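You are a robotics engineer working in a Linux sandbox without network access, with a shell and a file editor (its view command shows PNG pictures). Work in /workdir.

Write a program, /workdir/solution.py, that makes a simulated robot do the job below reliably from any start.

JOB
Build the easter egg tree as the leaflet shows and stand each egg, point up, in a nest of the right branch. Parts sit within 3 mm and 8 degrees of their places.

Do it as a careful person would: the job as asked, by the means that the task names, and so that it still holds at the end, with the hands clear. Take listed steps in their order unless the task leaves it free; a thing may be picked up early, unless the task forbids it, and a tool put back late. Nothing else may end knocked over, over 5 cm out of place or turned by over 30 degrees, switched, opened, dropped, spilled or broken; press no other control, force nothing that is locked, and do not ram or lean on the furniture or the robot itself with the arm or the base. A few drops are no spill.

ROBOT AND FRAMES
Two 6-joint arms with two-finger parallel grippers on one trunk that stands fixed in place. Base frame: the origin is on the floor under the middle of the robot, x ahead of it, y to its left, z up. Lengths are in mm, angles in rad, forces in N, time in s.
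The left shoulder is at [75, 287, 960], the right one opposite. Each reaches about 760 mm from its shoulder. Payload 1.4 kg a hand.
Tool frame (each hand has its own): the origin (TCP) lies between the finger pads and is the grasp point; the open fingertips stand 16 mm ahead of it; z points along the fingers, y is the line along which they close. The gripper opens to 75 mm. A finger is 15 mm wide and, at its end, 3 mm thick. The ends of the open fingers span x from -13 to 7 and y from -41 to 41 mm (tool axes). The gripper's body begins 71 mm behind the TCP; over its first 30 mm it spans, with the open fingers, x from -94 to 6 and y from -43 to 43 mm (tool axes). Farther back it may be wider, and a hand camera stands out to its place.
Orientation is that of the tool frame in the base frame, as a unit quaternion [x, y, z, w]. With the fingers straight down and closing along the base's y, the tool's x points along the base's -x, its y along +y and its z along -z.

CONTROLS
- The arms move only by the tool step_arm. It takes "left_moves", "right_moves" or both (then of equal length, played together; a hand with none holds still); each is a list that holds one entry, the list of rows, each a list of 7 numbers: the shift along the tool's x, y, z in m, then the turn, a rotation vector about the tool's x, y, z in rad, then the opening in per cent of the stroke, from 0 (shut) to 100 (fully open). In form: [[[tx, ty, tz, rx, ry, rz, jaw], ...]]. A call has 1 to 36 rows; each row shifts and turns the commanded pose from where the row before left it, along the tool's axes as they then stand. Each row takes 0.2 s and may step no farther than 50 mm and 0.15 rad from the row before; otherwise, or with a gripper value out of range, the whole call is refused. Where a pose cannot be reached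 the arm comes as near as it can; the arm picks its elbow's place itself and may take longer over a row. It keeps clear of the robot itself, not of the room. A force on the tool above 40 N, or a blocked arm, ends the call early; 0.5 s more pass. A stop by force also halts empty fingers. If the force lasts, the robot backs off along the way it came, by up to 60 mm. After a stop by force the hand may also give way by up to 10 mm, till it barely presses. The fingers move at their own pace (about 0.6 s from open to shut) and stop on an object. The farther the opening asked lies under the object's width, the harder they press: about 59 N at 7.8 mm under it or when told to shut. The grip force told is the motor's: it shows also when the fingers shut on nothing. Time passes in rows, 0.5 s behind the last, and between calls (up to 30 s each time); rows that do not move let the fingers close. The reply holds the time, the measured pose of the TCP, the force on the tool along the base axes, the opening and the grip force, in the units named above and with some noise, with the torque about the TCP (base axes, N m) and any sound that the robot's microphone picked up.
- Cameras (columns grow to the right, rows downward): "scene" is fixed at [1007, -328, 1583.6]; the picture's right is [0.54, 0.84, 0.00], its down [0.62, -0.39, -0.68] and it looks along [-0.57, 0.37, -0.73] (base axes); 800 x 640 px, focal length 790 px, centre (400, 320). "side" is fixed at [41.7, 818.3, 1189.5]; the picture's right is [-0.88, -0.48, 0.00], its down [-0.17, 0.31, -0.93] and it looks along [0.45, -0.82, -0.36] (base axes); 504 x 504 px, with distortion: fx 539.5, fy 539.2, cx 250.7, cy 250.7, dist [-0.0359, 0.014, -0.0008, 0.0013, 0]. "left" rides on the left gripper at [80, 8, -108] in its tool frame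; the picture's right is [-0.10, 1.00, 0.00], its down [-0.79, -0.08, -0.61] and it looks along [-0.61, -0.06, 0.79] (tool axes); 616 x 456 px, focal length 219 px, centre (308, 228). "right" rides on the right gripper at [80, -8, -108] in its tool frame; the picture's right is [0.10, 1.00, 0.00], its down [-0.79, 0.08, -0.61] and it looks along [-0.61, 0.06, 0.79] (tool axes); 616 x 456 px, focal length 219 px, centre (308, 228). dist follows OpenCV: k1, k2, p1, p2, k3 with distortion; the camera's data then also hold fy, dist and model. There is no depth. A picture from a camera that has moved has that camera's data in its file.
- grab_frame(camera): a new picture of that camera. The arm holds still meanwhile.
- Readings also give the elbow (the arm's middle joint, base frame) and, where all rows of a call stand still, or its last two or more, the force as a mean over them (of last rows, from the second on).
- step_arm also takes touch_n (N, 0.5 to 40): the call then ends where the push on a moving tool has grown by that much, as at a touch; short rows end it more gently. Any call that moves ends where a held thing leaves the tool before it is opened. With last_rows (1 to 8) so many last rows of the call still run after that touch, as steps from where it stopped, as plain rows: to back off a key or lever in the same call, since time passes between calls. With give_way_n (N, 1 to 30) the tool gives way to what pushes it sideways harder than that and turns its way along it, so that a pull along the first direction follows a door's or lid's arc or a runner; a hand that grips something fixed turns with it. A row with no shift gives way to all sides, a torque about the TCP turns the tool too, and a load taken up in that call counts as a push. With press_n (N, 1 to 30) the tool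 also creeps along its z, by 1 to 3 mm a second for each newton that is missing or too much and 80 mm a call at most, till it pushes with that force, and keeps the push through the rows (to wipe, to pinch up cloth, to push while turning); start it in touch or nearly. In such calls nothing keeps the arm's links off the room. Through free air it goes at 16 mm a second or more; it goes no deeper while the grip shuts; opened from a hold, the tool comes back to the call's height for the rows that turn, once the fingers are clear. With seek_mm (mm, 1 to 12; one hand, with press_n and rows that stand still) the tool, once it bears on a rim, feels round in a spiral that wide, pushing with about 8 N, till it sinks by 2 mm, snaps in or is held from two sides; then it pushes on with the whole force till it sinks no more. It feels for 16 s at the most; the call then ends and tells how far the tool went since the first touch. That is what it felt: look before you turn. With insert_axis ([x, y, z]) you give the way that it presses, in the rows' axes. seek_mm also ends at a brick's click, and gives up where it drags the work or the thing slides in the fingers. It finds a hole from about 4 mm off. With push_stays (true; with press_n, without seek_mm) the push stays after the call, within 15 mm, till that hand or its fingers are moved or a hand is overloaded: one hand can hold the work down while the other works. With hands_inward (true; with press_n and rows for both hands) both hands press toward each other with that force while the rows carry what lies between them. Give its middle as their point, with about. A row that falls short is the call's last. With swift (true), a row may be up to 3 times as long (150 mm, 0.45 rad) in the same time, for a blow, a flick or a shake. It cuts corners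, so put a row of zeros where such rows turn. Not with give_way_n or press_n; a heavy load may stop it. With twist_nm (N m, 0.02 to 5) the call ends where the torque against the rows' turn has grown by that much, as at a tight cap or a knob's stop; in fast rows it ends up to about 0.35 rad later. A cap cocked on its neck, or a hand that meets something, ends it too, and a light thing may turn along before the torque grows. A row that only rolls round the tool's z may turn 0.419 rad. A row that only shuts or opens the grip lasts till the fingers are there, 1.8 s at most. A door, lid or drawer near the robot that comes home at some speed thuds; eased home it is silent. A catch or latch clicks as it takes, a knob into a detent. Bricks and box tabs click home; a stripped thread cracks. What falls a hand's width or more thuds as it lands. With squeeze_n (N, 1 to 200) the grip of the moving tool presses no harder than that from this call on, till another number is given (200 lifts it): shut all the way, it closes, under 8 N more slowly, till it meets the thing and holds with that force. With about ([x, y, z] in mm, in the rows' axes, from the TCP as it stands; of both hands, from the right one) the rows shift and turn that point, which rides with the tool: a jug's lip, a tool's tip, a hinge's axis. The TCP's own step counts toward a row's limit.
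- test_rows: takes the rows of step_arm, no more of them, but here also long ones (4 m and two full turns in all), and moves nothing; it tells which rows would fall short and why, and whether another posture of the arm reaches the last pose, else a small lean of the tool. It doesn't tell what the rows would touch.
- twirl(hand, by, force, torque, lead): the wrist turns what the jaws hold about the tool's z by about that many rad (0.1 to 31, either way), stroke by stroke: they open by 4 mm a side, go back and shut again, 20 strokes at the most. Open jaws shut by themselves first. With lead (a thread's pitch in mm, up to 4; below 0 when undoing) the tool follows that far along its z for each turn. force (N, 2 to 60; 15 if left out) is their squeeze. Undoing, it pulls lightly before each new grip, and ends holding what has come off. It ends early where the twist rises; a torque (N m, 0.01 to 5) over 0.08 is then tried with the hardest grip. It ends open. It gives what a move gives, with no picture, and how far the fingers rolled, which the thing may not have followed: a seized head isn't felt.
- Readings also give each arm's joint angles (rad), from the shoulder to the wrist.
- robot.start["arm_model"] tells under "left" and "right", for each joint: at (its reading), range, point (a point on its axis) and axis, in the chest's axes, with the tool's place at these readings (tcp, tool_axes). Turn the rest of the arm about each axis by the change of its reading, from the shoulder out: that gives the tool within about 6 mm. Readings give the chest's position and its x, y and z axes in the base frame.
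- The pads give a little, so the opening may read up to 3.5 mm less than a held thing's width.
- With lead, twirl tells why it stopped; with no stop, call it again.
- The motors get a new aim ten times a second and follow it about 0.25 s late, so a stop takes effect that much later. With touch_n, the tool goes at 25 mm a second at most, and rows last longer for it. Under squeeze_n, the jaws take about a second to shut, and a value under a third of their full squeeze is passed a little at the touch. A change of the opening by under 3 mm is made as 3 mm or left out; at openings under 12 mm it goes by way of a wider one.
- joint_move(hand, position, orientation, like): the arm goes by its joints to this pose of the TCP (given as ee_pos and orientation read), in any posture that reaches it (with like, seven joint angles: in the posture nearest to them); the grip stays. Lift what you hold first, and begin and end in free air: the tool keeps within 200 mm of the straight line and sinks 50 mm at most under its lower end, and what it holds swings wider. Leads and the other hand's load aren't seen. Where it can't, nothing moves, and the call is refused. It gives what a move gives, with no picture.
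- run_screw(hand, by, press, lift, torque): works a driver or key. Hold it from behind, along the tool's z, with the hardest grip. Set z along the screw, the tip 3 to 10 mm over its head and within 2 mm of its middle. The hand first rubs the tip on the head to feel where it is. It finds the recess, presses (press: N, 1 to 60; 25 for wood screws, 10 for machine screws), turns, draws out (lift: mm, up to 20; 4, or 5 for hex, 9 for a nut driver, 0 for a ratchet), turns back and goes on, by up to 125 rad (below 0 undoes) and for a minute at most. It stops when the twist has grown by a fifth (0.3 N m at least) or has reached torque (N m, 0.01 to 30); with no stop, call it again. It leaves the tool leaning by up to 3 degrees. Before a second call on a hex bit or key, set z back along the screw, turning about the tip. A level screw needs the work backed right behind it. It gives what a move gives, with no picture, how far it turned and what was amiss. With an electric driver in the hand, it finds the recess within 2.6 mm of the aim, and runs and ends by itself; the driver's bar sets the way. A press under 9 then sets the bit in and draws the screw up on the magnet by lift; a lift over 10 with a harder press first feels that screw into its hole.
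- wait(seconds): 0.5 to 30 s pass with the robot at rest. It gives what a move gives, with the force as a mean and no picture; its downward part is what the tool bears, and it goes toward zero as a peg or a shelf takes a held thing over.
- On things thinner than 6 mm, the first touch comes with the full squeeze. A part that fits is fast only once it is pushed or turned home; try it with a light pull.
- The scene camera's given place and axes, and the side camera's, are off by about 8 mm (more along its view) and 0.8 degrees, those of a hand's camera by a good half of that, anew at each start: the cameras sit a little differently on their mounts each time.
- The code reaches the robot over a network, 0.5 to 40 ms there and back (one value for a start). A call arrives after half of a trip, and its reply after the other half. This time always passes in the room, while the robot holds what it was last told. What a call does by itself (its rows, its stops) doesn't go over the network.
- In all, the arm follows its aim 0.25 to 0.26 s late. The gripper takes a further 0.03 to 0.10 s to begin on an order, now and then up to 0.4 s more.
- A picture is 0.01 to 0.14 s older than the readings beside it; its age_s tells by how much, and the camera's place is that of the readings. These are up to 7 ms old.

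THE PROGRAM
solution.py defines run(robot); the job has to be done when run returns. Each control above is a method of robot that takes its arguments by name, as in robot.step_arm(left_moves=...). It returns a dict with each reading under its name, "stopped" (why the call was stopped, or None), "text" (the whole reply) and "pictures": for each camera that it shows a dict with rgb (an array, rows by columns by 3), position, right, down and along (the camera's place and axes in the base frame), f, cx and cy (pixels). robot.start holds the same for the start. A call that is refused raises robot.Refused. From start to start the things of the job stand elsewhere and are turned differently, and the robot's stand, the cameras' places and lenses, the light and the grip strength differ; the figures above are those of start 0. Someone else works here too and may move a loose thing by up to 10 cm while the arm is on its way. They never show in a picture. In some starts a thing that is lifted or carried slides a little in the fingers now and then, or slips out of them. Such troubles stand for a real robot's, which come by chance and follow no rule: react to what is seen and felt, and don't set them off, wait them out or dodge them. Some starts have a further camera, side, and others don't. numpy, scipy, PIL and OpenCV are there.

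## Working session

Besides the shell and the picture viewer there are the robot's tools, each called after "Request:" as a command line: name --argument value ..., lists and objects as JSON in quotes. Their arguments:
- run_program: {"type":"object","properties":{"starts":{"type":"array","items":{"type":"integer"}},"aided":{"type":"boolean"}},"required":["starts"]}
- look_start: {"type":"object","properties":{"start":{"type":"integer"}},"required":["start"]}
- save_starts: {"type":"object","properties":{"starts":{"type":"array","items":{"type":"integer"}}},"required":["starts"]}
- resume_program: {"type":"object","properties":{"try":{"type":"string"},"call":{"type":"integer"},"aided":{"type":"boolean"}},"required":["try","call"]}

Start 0 reads:
time: 0.0
left_ee_pos: [261.5, 87.4, 1011.0]
left_orientation: [0.005, 1.0, 0.005, 0.004]
left_contact_force: [0.2, -0.1, -0.7]
left_wrist_torque: [0.03, -0.01, -0.01]
left_grip_width: 74.9
left_gripper_force: 0.1
left_joint angles: [0.721, 0.211, 0.0, 1.468, 1.464, 1.583, 0.71]
left_elbow: [117.1, 250.1, 1218.2]
right_ee_pos: [245.7, -482.4, 969.1]
right_orientation: [0.008, 1.0, -0.003, -0.004]
right_contact_force: [0.3, -0.7, 0.6]
right_wrist_torque: [-0.01, 0.04, 0.0]
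right_grip_width: 74.9
right_gripper_force: 0.2
right_joint angles: [-0.667, 0.087, 0.0, 1.78, 1.278, 1.581, -0.653]
right_elbow: [94.0, -327.0, 1223.0]
chest position: [-0.1, 0.1, 960.0]
chest axes: [[1.0, 0.0, 0.0], [0.0, 1.0, 0.0], [0.0, 0.0, 1.0]]
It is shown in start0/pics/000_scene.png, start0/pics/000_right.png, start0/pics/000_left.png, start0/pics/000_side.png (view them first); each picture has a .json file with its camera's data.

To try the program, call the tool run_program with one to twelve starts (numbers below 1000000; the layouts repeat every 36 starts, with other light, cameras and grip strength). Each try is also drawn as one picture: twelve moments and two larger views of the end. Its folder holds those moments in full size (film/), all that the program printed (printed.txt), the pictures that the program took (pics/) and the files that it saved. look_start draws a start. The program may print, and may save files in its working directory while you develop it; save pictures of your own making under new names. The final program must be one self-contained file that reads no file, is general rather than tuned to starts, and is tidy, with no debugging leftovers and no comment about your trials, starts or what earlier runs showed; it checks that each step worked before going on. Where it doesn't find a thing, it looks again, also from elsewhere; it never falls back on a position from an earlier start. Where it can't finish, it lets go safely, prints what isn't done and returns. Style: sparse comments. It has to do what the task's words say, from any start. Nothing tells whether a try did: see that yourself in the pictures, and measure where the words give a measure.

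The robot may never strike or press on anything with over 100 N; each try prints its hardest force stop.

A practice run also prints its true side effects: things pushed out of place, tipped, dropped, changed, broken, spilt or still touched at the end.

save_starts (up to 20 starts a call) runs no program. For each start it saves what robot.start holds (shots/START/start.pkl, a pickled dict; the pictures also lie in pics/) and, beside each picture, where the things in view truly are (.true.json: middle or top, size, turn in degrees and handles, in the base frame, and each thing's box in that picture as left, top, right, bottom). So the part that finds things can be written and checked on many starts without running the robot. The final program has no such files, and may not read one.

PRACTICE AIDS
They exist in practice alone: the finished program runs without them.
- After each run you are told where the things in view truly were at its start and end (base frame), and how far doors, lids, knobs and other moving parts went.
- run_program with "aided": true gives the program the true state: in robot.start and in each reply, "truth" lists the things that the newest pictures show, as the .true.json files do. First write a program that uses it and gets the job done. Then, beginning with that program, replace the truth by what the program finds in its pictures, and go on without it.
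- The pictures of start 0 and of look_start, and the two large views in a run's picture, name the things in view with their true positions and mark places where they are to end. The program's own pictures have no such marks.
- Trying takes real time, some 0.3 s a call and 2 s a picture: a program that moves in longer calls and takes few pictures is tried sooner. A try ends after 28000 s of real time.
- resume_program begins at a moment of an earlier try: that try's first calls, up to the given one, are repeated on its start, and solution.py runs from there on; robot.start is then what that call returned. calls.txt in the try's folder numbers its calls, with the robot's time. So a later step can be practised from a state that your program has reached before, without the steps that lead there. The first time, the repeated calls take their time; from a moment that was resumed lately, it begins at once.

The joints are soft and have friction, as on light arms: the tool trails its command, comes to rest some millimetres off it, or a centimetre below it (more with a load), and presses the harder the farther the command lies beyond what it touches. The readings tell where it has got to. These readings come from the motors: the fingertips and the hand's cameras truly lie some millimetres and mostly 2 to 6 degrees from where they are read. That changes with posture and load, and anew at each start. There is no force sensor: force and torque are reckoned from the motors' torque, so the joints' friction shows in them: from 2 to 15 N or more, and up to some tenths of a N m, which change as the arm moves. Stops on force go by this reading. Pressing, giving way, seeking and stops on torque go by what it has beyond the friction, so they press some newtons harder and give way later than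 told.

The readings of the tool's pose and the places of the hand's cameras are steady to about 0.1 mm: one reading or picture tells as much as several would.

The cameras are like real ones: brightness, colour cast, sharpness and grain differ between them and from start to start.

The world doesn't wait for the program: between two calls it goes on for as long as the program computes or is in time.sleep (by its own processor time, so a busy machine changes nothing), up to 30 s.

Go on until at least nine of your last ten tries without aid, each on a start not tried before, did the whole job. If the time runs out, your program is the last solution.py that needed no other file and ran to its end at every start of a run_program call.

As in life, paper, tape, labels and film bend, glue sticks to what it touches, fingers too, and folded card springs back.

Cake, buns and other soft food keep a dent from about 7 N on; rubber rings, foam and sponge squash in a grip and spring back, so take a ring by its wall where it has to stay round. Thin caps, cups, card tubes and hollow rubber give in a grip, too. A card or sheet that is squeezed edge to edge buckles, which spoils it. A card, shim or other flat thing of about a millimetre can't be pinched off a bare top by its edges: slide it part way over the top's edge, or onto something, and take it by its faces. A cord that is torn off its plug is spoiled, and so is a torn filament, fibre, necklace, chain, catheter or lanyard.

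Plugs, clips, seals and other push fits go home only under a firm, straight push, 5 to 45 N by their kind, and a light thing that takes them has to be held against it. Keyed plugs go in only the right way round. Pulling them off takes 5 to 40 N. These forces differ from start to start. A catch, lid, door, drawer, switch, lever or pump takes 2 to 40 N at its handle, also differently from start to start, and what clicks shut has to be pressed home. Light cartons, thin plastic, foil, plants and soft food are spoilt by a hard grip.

```bash
cd /workdir; ls -laR . | head -50; nproc; free -g; python3 -c "import sys,numpy,scipy,cv2,PIL;print(sys.version,numpy.__version__,scipy.__version__,cv2.__version__)"; for f in start0/pics/*.json; do echo $f; cat $f; echo; done
```

```text
.:
total 16
drwxr-xr-x  4 agent agent 4096 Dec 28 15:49 .
drwxr-xr-x 22 root  root  4096 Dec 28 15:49 ..
drwxr-xr-x  2 agent agent 4096 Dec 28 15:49 pics
drwxr-xr-x  3 agent agent 4096 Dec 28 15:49 start0

./pics:
total 8
drwxr-xr-x 2 agent agent 4096 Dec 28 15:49 .
drwxr-xr-x 4 agent agent 4096 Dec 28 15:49 ..

./start0:
total 12
drwxr-xr-x 3 agent agent 4096 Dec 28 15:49 .
drwxr-xr-x 4 agent agent 4096 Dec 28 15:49 ..
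drwxr-xr-x 2 agent agent 4096 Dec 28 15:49 pics

./start0/pics:
total 2112
drwxr-xr-x 2 agent agent   4096 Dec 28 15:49 .
drwxr-xr-x 3 agent agent   4096 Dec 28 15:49 ..
-rw-r--r-- 1 agent agent    195 Jan  1  1970 000_left.json
-rw-r--r-- 1 agent agent 453520 Jan  1  1970 000_left.png
-rw-r--r-- 1 agent agent    198 Jan  1  1970 000_right.json
-rw-r--r-- 1 agent agent 449870 Jan  1  1970 000_right.png
-rw-r--r-- 1 agent agent    197 Jan  1  1970 000_scene.json
-rw-r--r-- 1 agent agent 822470 Jan  1  1970 000_scene.png
-rw-r--r-- 1 agent agent    273 Jan  1  1970 000_side.json
-rw-r--r-- 1 agent agent 408162 Jan  1  1970 000_side.png
2
               total        used        free      shared  buff/cache   available
Mem:               3           0           3           0           0           3
Swap:              0           0           0
3.13.15 (main, Aug  5 2026, 12:25:43) [GCC 15.3.0] 2.3.5 1.16.1 4.12.0
start0/pics/000_left.json
{"position": [181.2, 94.8, 1118.0], "right": [0.1059, 0.9943, 0.0105], "down": [0.7817, -0.0898, 0.6172], "along": [0.6146, -0.0572, -0.7868], "f": 219.0, "cx": 308.0, "cy": 228.0, "age_s": 0.09}
start0/pics/000_right.json
{"position": [166.5, -487.2, 1076.6], "right": [-0.0841, 0.9965, -0.0054], "down": [0.7934, 0.0702, 0.6045], "along": [0.6028, 0.0465, -0.7965], "f": 219.0, "cx": 308.0, "cy": 228.0, "age_s": 0.099}
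start0/pics/000_scene.json
{"position": [1007.0, -328.0, 1583.6], "right": [0.5381, 0.8429, 0.0], "down": [0.6166, -0.3936, -0.6818], "along": [-0.5747, 0.3669, -0.7315], "f": 789.7, "cx": 400.0, "cy": 320.0, "age_s": 0.103}
start0/pics/000_side.json
{"position": [41.7, 818.3, 1189.5], "right": [-0.8787, -0.4773, 0.0], "down": [-0.1704, 0.3137, -0.9341], "along": [0.4458, -0.8208, -0.357], "f": 539.5, "cx": 250.7, "cy": 250.7, "fy": 539.2, "dist": [-0.0359, 0.014, -0.0008, 0.0013, 0], "model": "radial", "age_s": 0.085}
```

View /workdir/start0/pics/000_scene.png

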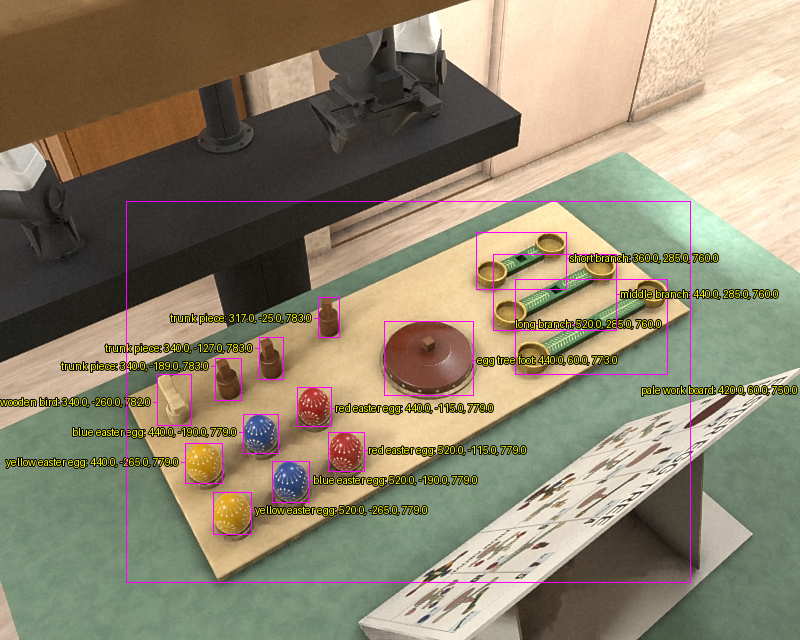

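View /workdir/start0/pics/000_right.png

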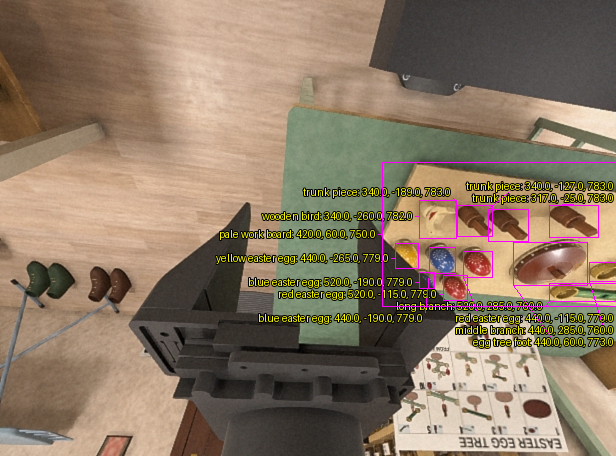

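View /workdir/start0/pics/000_left.png

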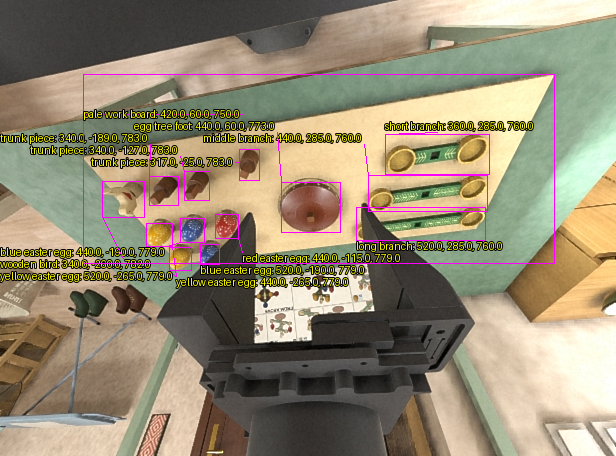

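View /workdir/start0/pics/000_side.png

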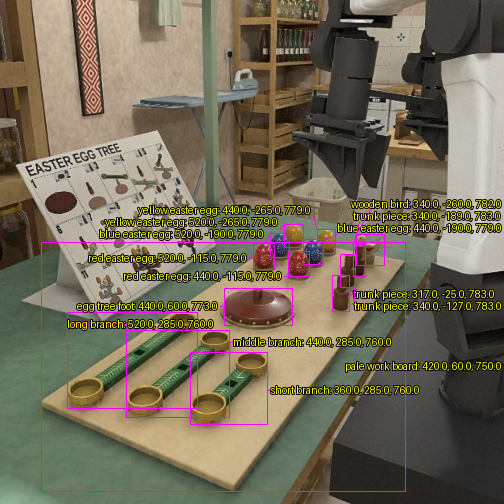

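Request:
save_starts --starts '[0,1,2,3,4,5,6,7,8,9,10,11,12,13,14,15,16,17,18,19]'

```text
shots/0: start.pkl, pics/000_scene.true.json, pics/000_right.true.json, pics/000_left.true.json, pics/000_side.true.json
shots/1: start.pkl, pics/000_scene.true.json, pics/000_right.true.json, pics/000_left.true.json, pics/000_side.true.json
shots/2: start.pkl, pics/000_scene.true.json, pics/000_right.true.json, pics/000_left.true.json, pics/000_side.true.json
shots/3: start.pkl, pics/000_scene.true.json, pics/000_right.true.json, pics/000_left.true.json, pics/000_side.true.json
shots/4: start.pkl, pics/000_scene.true.json, pics/000_right.true.json, pics/000_left.true.json, pics/000_side.true.json
shots/5: start.pkl, pics/000_scene.true.json, pics/000_right.true.json, pics/000_left.true.json, pics/000_side.true.json
shots/6: start.pkl, pics/000_scene.true.json, pics/000_right.true.json, pics/000_left.true.json, pics/000_side.true.json
shots/7: start.pkl, pics/000_scene.true.json, pics/000_right.true.json, pics/000_left.true.json, pics/000_side.true.json
shots/8: start.pkl, pics/000_scene.true.json, pics/000_right.true.json, pics/000_left.true.json, pics/000_side.true.json
shots/9: start.pkl, pics/000_scene.true.json, pics/000_right.true.json, pics/000_left.true.json, pics/000_side.true.json
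shots/10: start.pkl, pics/000_scene.true.json, pics/000_right.true.json, pics/000_left.true.json, pics/000_side.true.json
shots/11: start.pkl, pics/000_scene.true.json, pics/000_right.true.json, pics/000_left.true.json, pics/000_side.true.json
shots/12: start.pkl, pics/000_scene.true.json, pics/000_right.true.json, pics/000_left.true.json, pics/000_side.true.json
shots/13: start.pkl, pics/000_scene.true.json, pics/000_right.true.json, pics/000_left.true.json, pics/000_side.true.json
shots/14: start.pkl, pics/000_scene.true.json, pics/000_right.true.json, pics/000_left.true.json, pics/000_side.true.json
shots/15: start.pkl, pics/000_scene.true.json, pics/000_right.true.json, pics/000_left.true.json, pics/000_side.true.json
shots/16: start.pkl, pics/000_scene.true.json, pics/000_right.true.json, pics/000_left.true.json, pics/000_side.true.json
shots/17: start.pkl, pics/000_scene.true.json, pics/000_right.true.json, pics/000_left.true.json, pics/000_side.true.json
shots/18: start.pkl, pics/000_scene.true.json, pics/000_right.true.json, pics/000_left.true.json, pics/000_side.true.json
shots/19: start.pkl, pics/000_scene.true.json, pics/000_right.true.json, pics/000_left.true.json, pics/000_side.true.json
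```

Request:
save_starts --starts '[20,21,22,23,24,25,26,27,28,29,30,31,32,33,34,35]'

```text
shots/20: start.pkl, pics/000_scene.true.json, pics/000_right.true.json, pics/000_left.true.json, pics/000_side.true.json
shots/21: start.pkl, pics/000_scene.true.json, pics/000_right.true.json, pics/000_left.true.json, pics/000_side.true.json
shots/22: start.pkl, pics/000_scene.true.json, pics/000_right.true.json, pics/000_left.true.json, pics/000_side.true.json
shots/23: start.pkl, pics/000_scene.true.json, pics/000_right.true.json, pics/000_left.true.json, pics/000_side.true.json
shots/24: start.pkl, pics/000_scene.true.json, pics/000_right.true.json, pics/000_left.true.json, pics/000_side.true.json
shots/25: start.pkl, pics/000_scene.true.json, pics/000_right.true.json, pics/000_left.true.json, pics/000_side.true.json
shots/26: start.pkl, pics/000_scene.true.json, pics/000_right.true.json, pics/000_left.true.json, pics/000_side.true.json
shots/27: start.pkl, pics/000_scene.true.json, pics/000_right.true.json, pics/000_left.true.json, pics/000_side.true.json
shots/28: start.pkl, pics/000_scene.true.json, pics/000_right.true.json, pics/000_left.true.json, pics/000_side.true.json
shots/29: start.pkl, pics/000_scene.true.json, pics/000_right.true.json, pics/000_left.true.json, pics/000_side.true.json
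shots/30: start.pkl, pics/000_scene.true.json, pics/000_right.true.json, pics/000_left.true.json, pics/000_side.true.json
shots/31: start.pkl, pics/000_scene.true.json, pics/000_right.true.json, pics/000_left.true.json, pics/000_side.true.json
shots/32: start.pkl, pics/000_scene.true.json, pics/000_right.true.json, pics/000_left.true.json, pics/000_side.true.json
shots/33: start.pkl, pics/000_scene.true.json, pics/000_right.true.json, pics/000_left.true.json, pics/000_side.true.json
shots/34: start.pkl, pics/000_scene.true.json, pics/000_right.true.json, pics/000_left.true.json, pics/000_side.true.json
shots/35: start.pkl, pics/000_scene.true.json, pics/000_right.true.json, pics/000_left.true.json, pics/000_side.true.json
```

```bash
cd /workdir; ls -la shots/0 shots/0/pics; cat shots/0/pics/000_scene.true.json; python3 -c "
import pickle
d=pickle.load(open('shots/0/start.pkl','rb'))
for k,v in d.items():
    if k=='pictures':
        for c,p in v.items(): print(c,{a:(b if a!='rgb' else b.shape) for a,b in p.items()})
    else: print(k,':',v)
"
```

```text
shots/0:
total 3908
drwxr-xr-x  3 agent agent    4096 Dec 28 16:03 .
drwxr-xr-x 38 agent agent    4096 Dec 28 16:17 ..
drwxr-xr-x  2 agent agent    4096 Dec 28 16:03 pics
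-rw-r--r--  1 agent agent 3988623 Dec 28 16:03 start.pkl

shots/0/pics:
total 2148
drwxr-xr-x 2 agent agent   4096 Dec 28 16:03 .
drwxr-xr-x 3 agent agent   4096 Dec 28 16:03 ..
-rw-r--r-- 1 agent agent    195 Jan  1  1970 000_left.json
-rw-r--r-- 1 agent agent 454867 Jan  1  1970 000_left.png
-rw-r--r-- 1 agent agent   2595 Jan  1  1970 000_left.true.json
-rw-r--r-- 1 agent agent    198 Jan  1  1970 000_right.json
-rw-r--r-- 1 agent agent 454728 Jan  1  1970 000_right.png
-rw-r--r-- 1 agent agent   2568 Jan  1  1970 000_right.true.json
-rw-r--r-- 1 agent agent    197 Jan  1  1970 000_scene.json
-rw-r--r-- 1 agent agent 838346 Jan  1  1970 000_scene.png
-rw-r--r-- 1 agent agent   2626 Jan  1  1970 000_scene.true.json
-rw-r--r-- 1 agent agent    273 Jan  1  1970 000_side.json
-rw-r--r-- 1 agent agent 400365 Jan  1  1970 000_side.png
-rw-r--r-- 1 agent agent   2624 Jan  1  1970 000_side.true.json
{"time_s": 0.0, "things": [{"name": "trunk piece", "centre": [317.0, -25.0, 783.0], "size": [27.0, 27.0, 62.0], "yaw": 142.0, "tilt": 0, "foot_top_z": [752.0, 814.0], "box": [318, 297, 339, 337]}, {"name": "long branch", "centre": [520.0, 285.0, 760.0], "size": [266.0, 46.0, 17.0], "yaw": -90.0, "tilt": 0, "foot_top_z": [752.0, 769.0], "box": [515, 279, 667, 374]}, {"name": "red easter egg", "centre": [520.0, -115.0, 779.0], "size": [42.0, 42.0, 55.0], "yaw": -90.0, "tilt": 0, "foot_top_z": [752.0, 807.0], "box": [328, 432, 364, 471]}, {"name": "red easter egg", "centre": [440.0, -115.0, 779.0], "size": [42.0, 42.0, 55.0], "yaw": -90.0, "tilt": 0, "foot_top_z": [752.0, 807.0], "box": [297, 387, 331, 426]}, {"name": "trunk piece", "centre": [340.0, -127.0, 783.0], "size": [27.0, 27.0, 62.0], "yaw": -90.0, "tilt": 0, "foot_top_z": [752.0, 814.0], "box": [259, 337, 283, 379]}, {"name":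 "middle branch", "centre": [440.0, 285.0, 760.0], "size": [216.0, 46.0, 17.0], "yaw": -90.0, "tilt": 0, "foot_top_z": [752.0, 769.0], "box": [493, 254, 616, 330]}, {"name": "blue easter egg", "centre": [520.0, -190.0, 779.0], "size": [42.0, 42.0, 55.0], "yaw": -90.0, "tilt": 0, "foot_top_z": [752.0, 807.0], "box": [272, 461, 309, 502]}, {"name": "blue easter egg", "centre": [440.0, -190.0, 779.0], "size": [42.0, 42.0, 55.0], "yaw": -90.0, "tilt": 0, "foot_top_z": [752.0, 807.0], "box": [243, 414, 278, 453]}, {"name": "trunk piece", "centre": [340.0, -189.0, 783.0], "size": [27.0, 27.0, 62.0], "yaw": -90.0, "tilt": 0, "foot_top_z": [752.0, 814.0], "box": [215, 358, 241, 400]}, {"name": "short branch", "centre": [360.0, 285.0, 760.0], "size": [160.0, 46.0, 17.0], "yaw": -90.0, "tilt": 0, "foot_top_z": [752.0, 769.0], "box": [476, 232, 566, 289]}, {"name": "yellow easter egg", "centre": [520.0, -265.0, 779.0], "size": [42.0, 42.0, 55.0], "yaw": -90.0, "tilt": 0, "foot_top_z": [752.0, 807.0], "box": [213, 492, 251, 534]}, {"name": "yellow easter egg", "centre": [440.0, -265.0, 779.0], "size": [42.0, 42.0, 55.0], "yaw": -90.0, "tilt": 0, "foot_top_z": [752.0, 807.0], "box": [185, 443, 222, 483]}, {"name": "wooden bird", "centre": [340.0, -260.0, 782.0], "size": [27.0, 60.0, 59.0], "yaw": -90.0, "tilt": 0, "foot_top_z": [752.0, 811.0], "box": [157, 374, 191, 425]}, {"name": "egg tree foot", "centre": [440.0, 60.0, 773.0], "size": [120.0, 120.0, 42.0], "yaw": -90.0, "tilt": 0, "foot_top_z": [752.0, 794.0], "box": [384, 321, 473, 395]}, {"name": "pale work board", "centre": [420.0, 60.0, 750.0], "size": [740.0, 300.0, 20.0], "yaw": -90.0, "tilt": 0, "foot_top_z": [740.0, 760.0], "box": [126, 201, 690, 582]}]}stopped : None
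text : time: 0.0
left_ee_pos: [261.5, 87.4, 1011.0]
left_orientation: [0.005, 1.0, 0.005, 0.004]
left_contact_force: [0.2, -0.1, -0.7]
left_wrist_torque: [0.03, -0.01, -0.01]
left_grip_width: 74.9
left_gripper_force: 0.1
left_joint angles: [0.721, 0.211, 0.0, 1.468, 1.464, 1.583, 0.71]
left_elbow: [117.1, 250.1, 1218.2]
right_ee_pos: [245.7, -482.4, 969.1]
right_orientation: [0.008, 1.0, -0.003, -0.004]
right_contact_force: [0.3, -0.7, 0.6]
right_wrist_torque: [-0.01, 0.04, 0.0]
right_grip_width: 74.9
right_gripper_force: 0.2
right_joint angles: [-0.667, 0.087, 0.0, 1.78, 1.278, 1.581, -0.653]
right_elbow: [94.0, -327.0, 1223.0]
chest position: [-0.1, 0.1, 960.0]
chest axes: [[1.0, 0.0, 0.0], [0.0, 1.0, 0.0], [0.0, 0.0, 1.0]]
time : 0.0
left_ee_pos : [261.5, 87.4, 1011.0]
left_orientation : [0.005, 1.0, 0.005, 0.004]
left_contact_force : [0.2, -0.1, -0.7]
left_wrist_torque : [0.03, -0.01, -0.01]
left_grip_width : 74.9
left_gripper_force : 0.1
left_joint angles : [0.721, 0.211, 0.0, 1.468, 1.464, 1.583, 0.71]
left_elbow : [117.1, 250.1, 1218.2]
right_ee_pos : [245.7, -482.4, 969.1]
right_orientation : [0.008, 1.0, -0.003, -0.004]
right_contact_force : [0.3, -0.7, 0.6]
right_wrist_torque : [-0.01, 0.04, 0.0]
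right_grip_width : 74.9
right_gripper_force : 0.2
right_joint angles : [-0.667, 0.087, 0.0, 1.78, 1.278, 1.581, -0.653]
right_elbow : [94.0, -327.0, 1223.0]
chest position : [-0.1, 0.1, 960.0]
chest axes : [[1.0, 0.0, 0.0], [0.0, 1.0, 0.0], [0.0, 0.0, 1.0]]
scene {'position': array([1007. , -328. , 1583.6]), 'right': array([0.5381, 0.8429, 0.    ]), 'down': array([ 0.6166, -0.3936, -0.6818]), 'along': array([-0.5747,  0.3669, -0.7315]), 'f': 789.7, 'cx': 400.0, 'cy': 320.0, 'age_s': 0.103, 'rgb': (640, 800, 3)}
right {'position': array([ 166.5, -487.2, 1076.6]), 'right': array([-0.0841,  0.9965, -0.0054]), 'down': array([0.7934, 0.0702, 0.6045]), 'along': array([ 0.6028,  0.0465, -0.7965]), 'f': 219.0, 'cx': 308.0, 'cy': 228.0, 'age_s': 0.099, 'rgb': (456, 616, 3)}
left {'position': array([ 181.2,   94.8, 1118. ]), 'right': array([0.1059, 0.9943, 0.0105]), 'down': array([ 0.7817, -0.0898,  0.6172]), 'along': array([ 0.6146, -0.0572, -0.7868]), 'f': 219.0, 'cx': 308.0, 'cy': 228.0, 'age_s': 0.09, 'rgb': (456, 616, 3)}
side {'position': array([  41.7,  818.3, 1189.5]), 'right': array([-0.8787, -0.4773,  0.    ]), 'down': array([-0.1704,  0.3137, -0.9341]), 'along': array([ 0.4458, -0.8208, -0.357 ]), 'f': 539.5, 'cx': 250.7, 'cy': 250.7, 'fy': 539.2, 'dist': array([-0.0359,  0.014 , -0.0008,  0.0013,  0.    ]), 'model': 'radial', 'age_s': 0.085, 'rgb': (504, 504, 3)}
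arm_model : {'left': {'at': [0.721, 0.21101, 0.0, 1.46712, 1.46485, 1.58301, 0.71105], 'range': [[-2.58309, 3.01942], [-1.53589, 2.05949], [0.0, 0.0], [0.03491, 3.05433], [-1.53589, 1.53589], [0.03491, 3.10669], [-2.05949, 2.05949]], 'point': [[60.0, 300.0, -40.9], [75.0, 286.8, 0.0], [75.0, 286.8, 0.0], [116.5, 250.3, 258.1], [304.3, 85.3, 291.6], [334.0, 59.3, 217.5], [304.5, 85.7, 182.3]], 'axis': [[0.0, 0.0, -1.0], [0.6601, 0.7512, 0.0], [0.0, 0.0, 0.0], [0.6601, 0.7512, 0.0], [0.6601, 0.7512, 0.0], [0.7512, -0.6601, -0.0013], [-0.0071, -0.01, 0.9999]], 'slides': [False, False, False, False, False, False, False], 'tcp': [261.5, 87.4, 51.0], 'tool_axes': [[-0.9999, 0.0099, -0.007], [0.0099, 0.9999, 0.0101], [0.0071, 0.01, -0.9999]]}, 'right': {'at': [-0.66724, 0.08674, 0.0, 1.78041, 1.27828, 1.58127, -0.6524], 'range': [[-2.58309, 3.01942], [-1.53589, 2.05949], [0.0, 0.0], [0.03491, 3.05433], [-1.53589, 1.53589], [0.03491, 3.10669], [-2.05949, 2.05949]], 'point': [[60.0, -300.0, -40.9], [75.7, -312.4, 0.0], [75.7, -312.4, 0.0], [93.7, -326.5, 263.0], [291.5, -482.4, 248.9], [322.3, -506.6, 174.7], [290.9, -482.4, 139.6]], 'axis': [[0.0, 0.0, 1.0], [0.6188, 0.7855, 0.0], [0.0, 0.0, 0.0], [0.6188, 0.7855, 0.0], [0.6188, 0.7855, 0.0], [-0.7855, 0.6188, 0.0039], [-0.0095, -0.0058, -0.9999]], 'slides': [False, False, False, False, False, False, False], 'tcp': [245.7, -482.5, 9.0], 'tool_axes': [[-0.9998, 0.0149, 0.0094], [0.0149, 0.9999, -0.0059], [-0.0095, -0.0058, -0.9999]]}}
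```

```bash
cd /workdir; mkdir -p dev; cat > dev/list.py <<'E'
import json,glob,pickle
for s in range(36):
    things={}
    for c in ['scene','left','right','side']:
        try: t=json.load(open(f'shots/{s}/pics/000_{c}.true.json'))['things']
        except: continue
        for o in t: things[(o['name'],tuple(o['centre']))]=o
    d=pickle.load(open(f'shots/{s}/start.pkl','rb'))
    print('==',s,list(d['pictures']),d['left_ee_pos'],d['right_ee_pos'],d['chest position'],d['pictures']['scene']['position'],d['pictures']['scene']['f'],d['pictures']['left']['f'])
    if s<8:
      for k in sorted(things): o=things[k]; print('  ',o['name'],o['centre'],o['size'],o['yaw'],o['tilt'],o['foot_top_z'])
E
python3 dev/list.py
python3 - <<'E'
from PIL import Image
for g in range(3):
    im=Image.new('RGB',(4*500,3*400))
    for i in range(12):
        a=Image.open(f'/workdir/shots/{g*12+i}/pics/000_scene.png').resize((500,400),Image.LANCZOS)
        im.paste(a,((i%4)*500,(i//4)*400))
    im.save(f'/workdir/dev/m_scene{g}.png')
E
```

```text
== 0 ['scene', 'right', 'left', 'side'] [261.5, 87.4, 1011.0] [245.7, -482.4, 969.1] [-0.1, 0.1, 960.0] [1007.  -328.  1583.6] 789.7 219.0
   blue easter egg [440.0, -190.0, 779.0] [42.0, 42.0, 55.0] -90.0 0 [752.0, 807.0]
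   blue easter egg [520.0, -190.0, 779.0] [42.0, 42.0, 55.0] -90.0 0 [752.0, 807.0]
   egg tree foot [440.0, 60.0, 773.0] [120.0, 120.0, 42.0] -90.0 0 [752.0, 794.0]
   long branch [520.0, 285.0, 760.0] [266.0, 46.0, 17.0] -90.0 0 [752.0, 769.0]
   middle branch [440.0, 285.0, 760.0] [216.0, 46.0, 17.0] -90.0 0 [752.0, 769.0]
   pale work board [420.0, 60.0, 750.0] [740.0, 300.0, 20.0] -90.0 0 [740.0, 760.0]
   red easter egg [440.0, -115.0, 779.0] [42.0, 42.0, 55.0] -90.0 0 [752.0, 807.0]
   red easter egg [520.0, -115.0, 779.0] [42.0, 42.0, 55.0] -90.0 0 [752.0, 807.0]
   short branch [360.0, 285.0, 760.0] [160.0, 46.0, 17.0] -90.0 0 [752.0, 769.0]
   trunk piece [317.0, -25.0, 783.0] [27.0, 27.0, 62.0] 142.0 0 [752.0, 814.0]
   trunk piece [340.0, -189.0, 783.0] [27.0, 27.0, 62.0] -90.0 0 [752.0, 814.0]
   trunk piece [340.0, -127.0, 783.0] [27.0, 27.0, 62.0] -90.0 0 [752.0, 814.0]
   wooden bird [340.0, -260.0, 782.0] [27.0, 60.0, 59.0] -90.0 0 [752.0, 811.0]
   yellow easter egg [440.0, -265.0, 779.0] [42.0, 42.0, 55.0] -90.0 0 [752.0, 807.0]
   yellow easter egg [520.0, -265.0, 779.0] [42.0, 42.0, 55.0] -90.0 0 [752.0, 807.0]
== 1 ['scene', 'right', 'left', 'side'] [270.4, 40.1, 974.0] [228.4, -500.5, 970.0] [0.0, -0.0, 960.1] [  454.4 -1044.9  1777. ] 879.2 219.0
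   blue easter egg [490.0, -240.0, 779.0] [42.0, 42.0, 55.0] -90.0 0 [752.0, 807.0]
   blue easter egg [570.0, -240.0, 779.0] [42.0, 42.0, 55.0] -90.0 0 [752.0, 807.0]
   egg tree foot [490.0, 10.0, 773.0] [120.0, 120.0, 42.0] -90.0 0 [752.0, 794.0]
   long branch [570.0, 235.0, 760.0] [266.0, 46.0, 17.0] -90.0 0 [752.0, 769.0]
   middle branch [490.0, 235.0, 760.0] [216.0, 46.0, 17.0] -90.0 0 [752.0, 769.0]
   pale work board [470.0, 10.0, 750.0] [740.0, 300.0, 20.0] -90.0 0 [740.0, 760.0]
   red easter egg [490.0, -165.0, 779.0] [42.0, 42.0, 55.0] -90.0 0 [752.0, 807.0]
   red easter egg [570.0, -165.0, 779.0] [42.0, 42.0, 55.0] -90.0 0 [752.0, 807.0]
   short branch [350.0, 228.0, 760.0] [160.0, 46.0, 17.0] -69.0 0 [752.0, 769.0]
   trunk piece [324.0, -83.0, 783.0] [27.0, 27.0, 62.0] -68.0 0 [752.0, 814.0]
   trunk piece [372.0, -49.0, 783.0] [27.0, 27.0, 62.0] 93.0 0 [752.0, 814.0]
   trunk piece [390.0, -239.0, 783.0] [27.0, 27.0, 62.0] -90.0 0 [752.0, 814.0]
   wooden bird [390.0, -310.0, 782.0] [27.0, 60.0, 59.0] -90.0 0 [752.0, 811.0]
   yellow easter egg [490.0, -315.0, 779.0] [42.0, 42.0, 55.0] -90.0 0 [752.0, 807.0]
   yellow easter egg [570.0, -315.0, 779.0] [42.0, 42.0, 55.0] -90.0 0 [752.0, 807.0]
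== 2 ['scene', 'right', 'left', 'side'] [268.9, 55.0, 973.8] [338.5, -203.2, 972.0] [0.0, -0.1, 960.0] [ 752.8  745.1 1906.1] 879.2 219.0
   blue easter egg [440.0, -190.0, 779.0] [42.0, 42.0, 55.0] -90.0 0 [752.0, 807.0]
   blue easter egg [520.0, -190.0, 779.0] [42.0, 42.0, 55.0] -90.0 0 [752.0, 807.0]
   egg tree foot [440.0, 60.0, 773.0] [120.0, 120.0, 42.0] -90.0 0 [752.0, 794.0]
   long branch [520.0, 285.0, 760.0] [266.0, 46.0, 17.0] -90.0 0 [752.0, 769.0]
   middle branch [440.0, 285.0, 760.0] [216.0, 46.0, 17.0] -90.0 0 [752.0, 769.0]
   pale work board [420.0, 60.0, 750.0] [740.0, 300.0, 20.0] -90.0 0 [740.0, 760.0]
   red easter egg [440.0, -115.0, 779.0] [42.0, 42.0, 55.0] -90.0 0 [752.0, 807.0]
   red easter egg [520.0, -115.0, 779.0] [42.0, 42.0, 55.0] -90.0 0 [752.0, 807.0]
   short branch [320.0, 274.0, 760.0] [160.0, 46.0, 17.0] 29.0 0 [752.0, 769.0]
   trunk piece [291.0, 6.0, 783.0] [27.0, 27.0, 62.0] 87.0 0 [752.0, 814.0]
   trunk piece [340.0, -189.0, 783.0] [27.0, 27.0, 62.0] -90.0 0 [752.0, 814.0]
   trunk piece [340.0, -127.0, 783.0] [27.0, 27.0, 62.0] -90.0 0 [752.0, 814.0]
   wooden bird [370.0, -376.0, 752.0] [27.0, 60.0, 59.0] 85.0 99 [734.0, 770.0]
   yellow easter egg [440.0, -265.0, 779.0] [42.0, 42.0, 55.0] -90.0 0 [752.0, 807.0]
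   yellow easter egg [520.0, -265.0, 779.0] [42.0, 42.0, 55.0] -90.0 0 [752.0, 807.0]
== 3 ['scene', 'right', 'left', 'side'] [306.4, 141.2, 974.7] [267.5, -464.3, 975.5] [0.1, -0.1, 960.1] [ 660.6 -956.7 1802.9] 879.2 219.0
   blue easter egg [490.0, -140.0, 779.0] [42.0, 42.0, 55.0] -90.0 0 [752.0, 807.0]
   blue easter egg [570.0, -140.0, 779.0] [42.0, 42.0, 55.0] -90.0 0 [752.0, 807.0]
   egg tree foot [490.0, 110.0, 773.0] [120.0, 120.0, 42.0] -90.0 0 [752.0, 794.0]
   long branch [570.0, 335.0, 760.0] [266.0, 46.0, 17.0] -90.0 0 [752.0, 769.0]
   middle branch [490.0, 335.0, 760.0] [216.0, 46.0, 17.0] -90.0 0 [752.0, 769.0]
   pale work board [470.0, 110.0, 750.0] [740.0, 300.0, 20.0] -90.0 0 [740.0, 760.0]
   red easter egg [490.0, -65.0, 779.0] [42.0, 42.0, 55.0] -90.0 0 [752.0, 807.0]
   red easter egg [570.0, -65.0, 779.0] [42.0, 42.0, 55.0] -90.0 0 [752.0, 807.0]
   short branch [410.0, 335.0, 760.0] [160.0, 46.0, 17.0] -90.0 0 [752.0, 769.0]
   trunk piece [343.0, 17.0, 783.0] [27.0, 27.0, 62.0] -84.0 0 [752.0, 814.0]
   trunk piece [390.0, -139.0, 783.0] [27.0, 27.0, 62.0] -90.0 0 [752.0, 814.0]
   trunk piece [390.0, -15.0, 783.0] [27.0, 27.0, 62.0] -90.0 0 [752.0, 814.0]
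   wooden bird [390.0, -210.0, 782.0] [27.0, 60.0, 59.0] -90.0 0 [752.0, 811.0]
   yellow easter egg [490.0, -215.0, 779.0] [42.0, 42.0, 55.0] -90.0 0 [752.0, 807.0]
   yellow easter egg [570.0, -215.0, 779.0] [42.0, 42.0, 55.0] -90.0 0 [752.0, 807.0]
== 4 ['scene', 'right', 'left', 'side'] [263.4, 61.4, 972.8] [345.2, -195.0, 972.6] [0.1, 0.0, 959.9] [ 394.6  739.4 1493.3] 714.8 219.0
   blue easter egg [540.0, -190.0, 779.0] [42.0, 42.0, 55.0] -90.0 0 [752.0, 807.0]
   blue easter egg [620.0, -190.0, 779.0] [42.0, 42.0, 55.0] -90.0 0 [752.0, 807.0]
   egg tree foot [540.0, 60.0, 773.0] [120.0, 120.0, 42.0] -90.0 0 [752.0, 794.0]
   long branch [620.0, 285.0, 760.0] [266.0, 46.0, 17.0] -90.0 0 [752.0, 769.0]
   middle branch [540.0, 285.0, 760.0] [216.0, 46.0, 17.0] -90.0 0 [752.0, 769.0]
   pale work board [520.0, 60.0, 750.0] [740.0, 300.0, 20.0] -90.0 0 [740.0, 760.0]
   red easter egg [540.0, -115.0, 779.0] [42.0, 42.0, 55.0] -90.0 0 [752.0, 807.0]
   red easter egg [620.0, -115.0, 779.0] [42.0, 42.0, 55.0] -90.0 0 [752.0, 807.0]
   short branch [460.0, 285.0, 760.0] [160.0, 46.0, 17.0] -90.0 0 [752.0, 769.0]
   trunk piece [327.0, -74.0, 754.0] [27.0, 27.0, 62.0] 73.0 90 [735.0, 772.0]
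   trunk piece [440.0, -127.0, 783.0] [27.0, 27.0, 62.0] -90.0 0 [752.0, 814.0]
   trunk piece [498.0, -359.0, 753.0] [27.0, 27.0, 62.0] 96.0 90 [740.0, 767.0]
   wooden bird [440.0, -260.0, 782.0] [27.0, 60.0, 59.0] -90.0 0 [752.0, 811.0]
   yellow easter egg [540.0, -265.0, 779.0] [42.0, 42.0, 55.0] -90.0 0 [752.0, 807.0]
   yellow easter egg [620.0, -265.0, 779.0] [42.0, 42.0, 55.0] -90.0 0 [752.0, 807.0]
== 5 ['scene', 'right', 'left', 'side'] [271.3, 34.7, 974.4] [227.3, -496.4, 1020.3] [-0.3, -0.0, 959.9] [ 321.1 -824.3 1495. ] 879.2 219.0
   blue easter egg [490.0, -240.0, 779.0] [42.0, 42.0, 55.0] -90.0 0 [752.0, 807.0]
   blue easter egg [570.0, -240.0, 779.0] [42.0, 42.0, 55.0] -90.0 0 [752.0, 807.0]
   egg tree foot [490.0, 10.0, 773.0] [120.0, 120.0, 42.0] -90.0 0 [752.0, 794.0]
   long branch [570.0, 235.0, 760.0] [266.0, 46.0, 17.0] -90.0 0 [752.0, 769.0]
   middle branch [490.0, 235.0, 760.0] [216.0, 46.0, 17.0] -90.0 0 [752.0, 769.0]
   pale work board [470.0, 10.0, 750.0] [740.0, 300.0, 20.0] -90.0 0 [740.0, 760.0]
   red easter egg [490.0, -165.0, 779.0] [42.0, 42.0, 55.0] -90.0 0 [752.0, 807.0]
   red easter egg [570.0, -165.0, 779.0] [42.0, 42.0, 55.0] -90.0 0 [752.0, 807.0]
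   short branch [352.0, 229.0, 760.0] [160.0, 46.0, 17.0] -65.0 0 [752.0, 769.0]
   trunk piece [335.0, -36.0, 783.0] [27.0, 27.0, 62.0] -164.0 0 [752.0, 814.0]
   trunk piece [339.0, -84.0, 783.0] [27.0, 27.0, 62.0] -22.0 0 [752.0, 814.0]
   trunk piece [390.0, -239.0, 783.0] [27.0, 27.0, 62.0] -90.0 0 [752.0, 814.0]
   wooden bird [390.0, -310.0, 782.0] [27.0, 60.0, 59.0] -90.0 0 [752.0, 811.0]
   yellow easter egg [490.0, -315.0, 779.0] [42.0, 42.0, 55.0] -90.0 0 [752.0, 807.0]
   yellow easter egg [570.0, -315.0, 779.0] [42.0, 42.0, 55.0] -90.0 0 [752.0, 807.0]
== 6 ['scene', 'right', 'left', 'side'] [261.5, 81.6, 996.0] [340.2, -198.9, 972.4] [-0.1, -0.1, 960.0] [ 186.8 1017.1 1667.2] 879.2 219.0
   blue easter egg [540.0, -190.0, 779.0] [42.0, 42.0, 55.0] -90.0 0 [752.0, 807.0]
   blue easter egg [620.0, -190.0, 779.0] [42.0, 42.0, 55.0] -90.0 0 [752.0, 807.0]
   egg tree foot [540.0, 60.0, 773.0] [120.0, 120.0, 42.0] -90.0 0 [752.0, 794.0]
   long branch [620.0, 285.0, 760.0] [266.0, 46.0, 17.0] -90.0 0 [752.0, 769.0]
   middle branch [540.0, 285.0, 760.0] [216.0, 46.0, 17.0] -90.0 0 [752.0, 769.0]
   pale work board [520.0, 60.0, 750.0] [740.0, 300.0, 20.0] -90.0 0 [740.0, 760.0]
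   red easter egg [540.0, -115.0, 779.0] [42.0, 42.0, 55.0] -90.0 0 [752.0, 807.0]
   red easter egg [620.0, -115.0, 779.0] [42.0, 42.0, 55.0] -90.0 0 [752.0, 807.0]
   short branch [460.0, 285.0, 760.0] [160.0, 46.0, 17.0] -90.0 0 [752.0, 769.0]
   trunk piece [414.0, -13.0, 783.0] [27.0, 27.0, 62.0] -32.0 0 [752.0, 814.0]
   trunk piece [440.0, -189.0, 783.0] [27.0, 27.0, 62.0] -90.0 0 [752.0, 814.0]
   trunk piece [440.0, -127.0, 783.0] [27.0, 27.0, 62.0] -90.0 0 [752.0, 814.0]
   wooden bird [440.0, -260.0, 782.0] [27.0, 60.0, 59.0] -90.0 0 [752.0, 811.0]
   yellow easter egg [540.0, -265.0, 779.0] [42.0, 42.0, 55.0] -90.0 0 [752.0, 807.0]
   yellow easter egg [620.0, -265.0, 779.0] [42.0, 42.0, 55.0] -90.0 0 [752.0, 807.0]
== 7 ['scene', 'right', 'left', 'side'] [260.2, 73.3, 973.8] [242.1, -484.6, 969.8] [-0.2, -0.2, 960.0] [ 625.6 -730.5 1534.5] 737.8 219.0
   blue easter egg [490.0, -190.0, 779.0] [42.0, 42.0, 55.0] -90.0 0 [752.0, 807.0]
   blue easter egg [570.0, -190.0, 779.0] [42.0, 42.0, 55.0] -90.0 0 [752.0, 807.0]
   egg tree foot [490.0, 60.0, 773.0] [120.0, 120.0, 42.0] -90.0 0 [752.0, 794.0]
   long branch [570.0, 285.0, 760.0] [266.0, 46.0, 17.0] -90.0 0 [752.0, 769.0]
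   middle branch [490.0, 285.0, 760.0] [216.0, 46.0, 17.0] -90.0 0 [752.0, 769.0]
   pale work board [470.0, 60.0, 750.0] [740.0, 300.0, 20.0] -90.0 0 [740.0, 760.0]
   red easter egg [490.0, -115.0, 779.0] [42.0, 42.0, 55.0] -90.0 0 [752.0, 807.0]
   red easter egg [570.0, -115.0, 779.0] [42.0, 42.0, 55.0] -90.0 0 [752.0, 807.0]
   short branch [410.0, 285.0, 760.0] [160.0, 46.0, 17.0] -90.0 0 [752.0, 769.0]
   trunk piece [390.0, -189.0, 783.0] [27.0, 27.0, 62.0] -90.0 0 [752.0, 814.0]
   trunk piece [390.0, -127.0, 783.0] [27.0, 27.0, 62.0] -90.0 0 [752.0, 814.0]
   trunk piece [390.0, -65.0, 783.0] [27.0, 27.0, 62.0] -90.0 0 [752.0, 814.0]
   wooden bird [462.0, -365.0, 752.0] [27.0, 60.0, 59.0] -93.0 99 [734.0, 770.0]
   yellow easter egg [490.0, -265.0, 779.0] [42.0, 42.0, 55.0] -90.0 0 [752.0, 807.0]
   yellow easter egg [570.0, -265.0, 779.0] [42.0, 42.0, 55.0] -90.0 0 [752.0, 807.0]
== 8 ['scene', 'right', 'left', 'side'] [271.1, 34.3, 974.5] [208.1, -517.7, 973.1] [0.0, -0.1, 960.1] [ 734.7  482.9 1582.7] 697.7 219.0
== 9 ['scene', 'right', 'left', 'side'] [291.9, 162.1, 1022.9] [266.8, -460.7, 1018.2] [0.0, 0.1, 959.8] [ 707.3 -914.  1833.6] 879.2 219.0
== 10 ['scene', 'right', 'left', 'side'] [269.1, 50.5, 974.2] [317.6, -228.1, 1002.8] [0.0, 0.1, 960.0] [1014.9    7.4 1511.2] 794.1 219.0
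== 11 ['scene', 'right', 'left', 'side'] [290.1, 169.6, 1016.0] [280.1, -431.6, 969.1] [-0.0, 0.1, 959.8] [ 151.1 -482.6 1740.4] 879.2 219.0
== 12 ['scene', 'right', 'left', 'side'] [265.5, 48.7, 973.5] [229.9, -497.8, 969.3] [-0.0, 0.2, 959.9] [ 490.2  676.6 1514. ] 679.5 219.0
== 13 ['scene', 'right', 'left', 'side'] [270.9, 30.7, 974.4] [317.2, -234.9, 995.1] [-0.1, -0.0, 960.0] [ 632.9  508.4 1617.2] 645.4 219.0
== 14 ['scene', 'right', 'left', 'side'] [271.4, 30.6, 974.3] [294.0, -263.0, 971.8] [0.1, 0.0, 960.1] [ 524.8 -791.9 1341.1] 747.5 219.0
== 15 ['scene', 'right', 'left', 'side'] [287.6, 169.9, 1012.2] [315.3, -103.1, 972.9] [0.1, -0.1, 959.9] [ 604.1  685.6 1570.6] 668.0 219.0
== 16 ['scene', 'right', 'left', 'side'] [308.2, 120.5, 973.4] [271.1, -454.2, 1017.7] [-0.0, -0.1, 960.1] [1217.1 -540.5 1760.3] 879.2 219.0
== 17 ['scene', 'right', 'left', 'side'] [307.4, 127.2, 973.1] [247.1, -479.8, 997.2] [0.0, -0.1, 959.9] [ 939.  -650.  1484.1] 657.0 219.0
== 18 ['scene', 'right', 'left', 'side'] [293.3, 159.2, 1007.4] [265.6, -460.8, 969.5] [0.1, 0.1, 959.9] [ 973.5 -608.9 1483.3] 650.5 219.0
== 19 ['scene', 'right', 'left', 'side'] [273.2, 7.2, 973.9] [339.6, -348.5, 972.4] [-0.1, -0.1, 960.2] [ 642.9  521.8 1548.4] 687.3 219.0
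== 20 ['scene', 'right', 'left', 'side'] [303.9, 142.2, 972.6] [262.6, -458.4, 969.7] [0.0, 0.0, 960.1] [  42.7 -484.4 1648.8] 879.2 219.0
== 21 ['scene', 'right', 'left', 'side'] [252.8, 95.6, 1021.8] [303.3, -147.7, 1017.4] [-0.2, -0.1, 960.1] [ 502.6  749.3 1583.8] 669.8 219.0
== 22 ['scene', 'right', 'left', 'side'] [317.5, 102.7, 972.9] [248.0, -476.0, 970.0] [0.1, -0.1, 959.9] [ 109.1 -525.5 1715.9] 644.7 219.0
== 23 ['scene', 'right', 'left', 'side'] [268.1, 58.7, 972.9] [336.3, -204.3, 972.5] [0.0, 0.1, 960.0] [ 129.3 -989.9 1727.4] 879.2 219.0
== 24 ['scene', 'right', 'left', 'side'] [272.2, 28.5, 974.5] [307.4, -248.1, 1000.4] [0.0, -0.1, 960.1] [ 592.4 -764.5 1467.9] 730.8 219.0
== 25 ['scene', 'right', 'left', 'side'] [259.9, 87.0, 996.5] [336.3, -206.0, 972.3] [0.0, -0.1, 959.8] [ 691.4 1001.  1693.2] 879.2 219.0
== 26 ['scene', 'right', 'left', 'side'] [254.2, 96.8, 1008.8] [301.6, -139.0, 994.3] [0.0, 0.0, 959.8] [  27.2  742.4 1394.2] 818.0 219.0
== 27 ['scene', 'right', 'left', 'side'] [341.7, 196.3, 972.2] [316.9, -98.7, 972.9] [0.1, -0.0, 960.0] [  -4.   864.7 1392.1] 797.1 219.0
== 28 ['scene', 'right', 'left', 'side'] [257.5, 85.2, 1021.4] [311.0, -134.2, 976.8] [-0.1, 0.1, 960.1] [ 623.8  930.8 1788.6] 879.2 219.0
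== 29 ['scene', 'right', 'left', 'side'] [271.1, 34.9, 974.8] [295.0, -264.3, 1015.4] [-0.1, 0.2, 960.1] [ 616.6 -531.1 1624.9] 676.9 219.0
== 30 ['scene', 'right', 'left', 'side'] [294.5, 156.9, 1029.8] [259.1, -463.4, 1016.8] [-0.0, -0.1, 960.0] [  77.9 -465.9 1663.9] 616.3 219.0
== 31 ['scene', 'right', 'left', 'side'] [273.0, 6.7, 975.2] [347.8, -283.2, 972.0] [0.0, 0.1, 959.9] [ 333.9  687.3 1379.5] 737.4 219.0
== 32 ['scene', 'right', 'left', 'side'] [285.7, 176.1, 998.6] [285.3, -431.1, 969.3] [-0.0, 0.1, 959.9] [ -48.7 1118.3 1602.7] 879.2 219.0
== 33 ['scene', 'right', 'left', 'side'] [271.4, 37.4, 974.9] [207.6, -518.3, 969.4] [0.1, -0.1, 960.0] [ 627.1 -604.6 1690.7] 704.5 219.0
== 34 ['scene', 'right', 'left', 'side'] [282.2, 176.8, 1028.1] [285.8, -422.1, 969.8] [-0.0, 0.0, 959.9] [ 259.6  904.8 1394.9] 740.8 219.0
== 35 ['scene', 'right', 'left', 'side'] [264.3, 57.2, 974.9] [323.2, -226.1, 1011.9] [-0.1, -0.1, 960.0] [  64.2 -725.4 1455.8] 879.2 219.0
```

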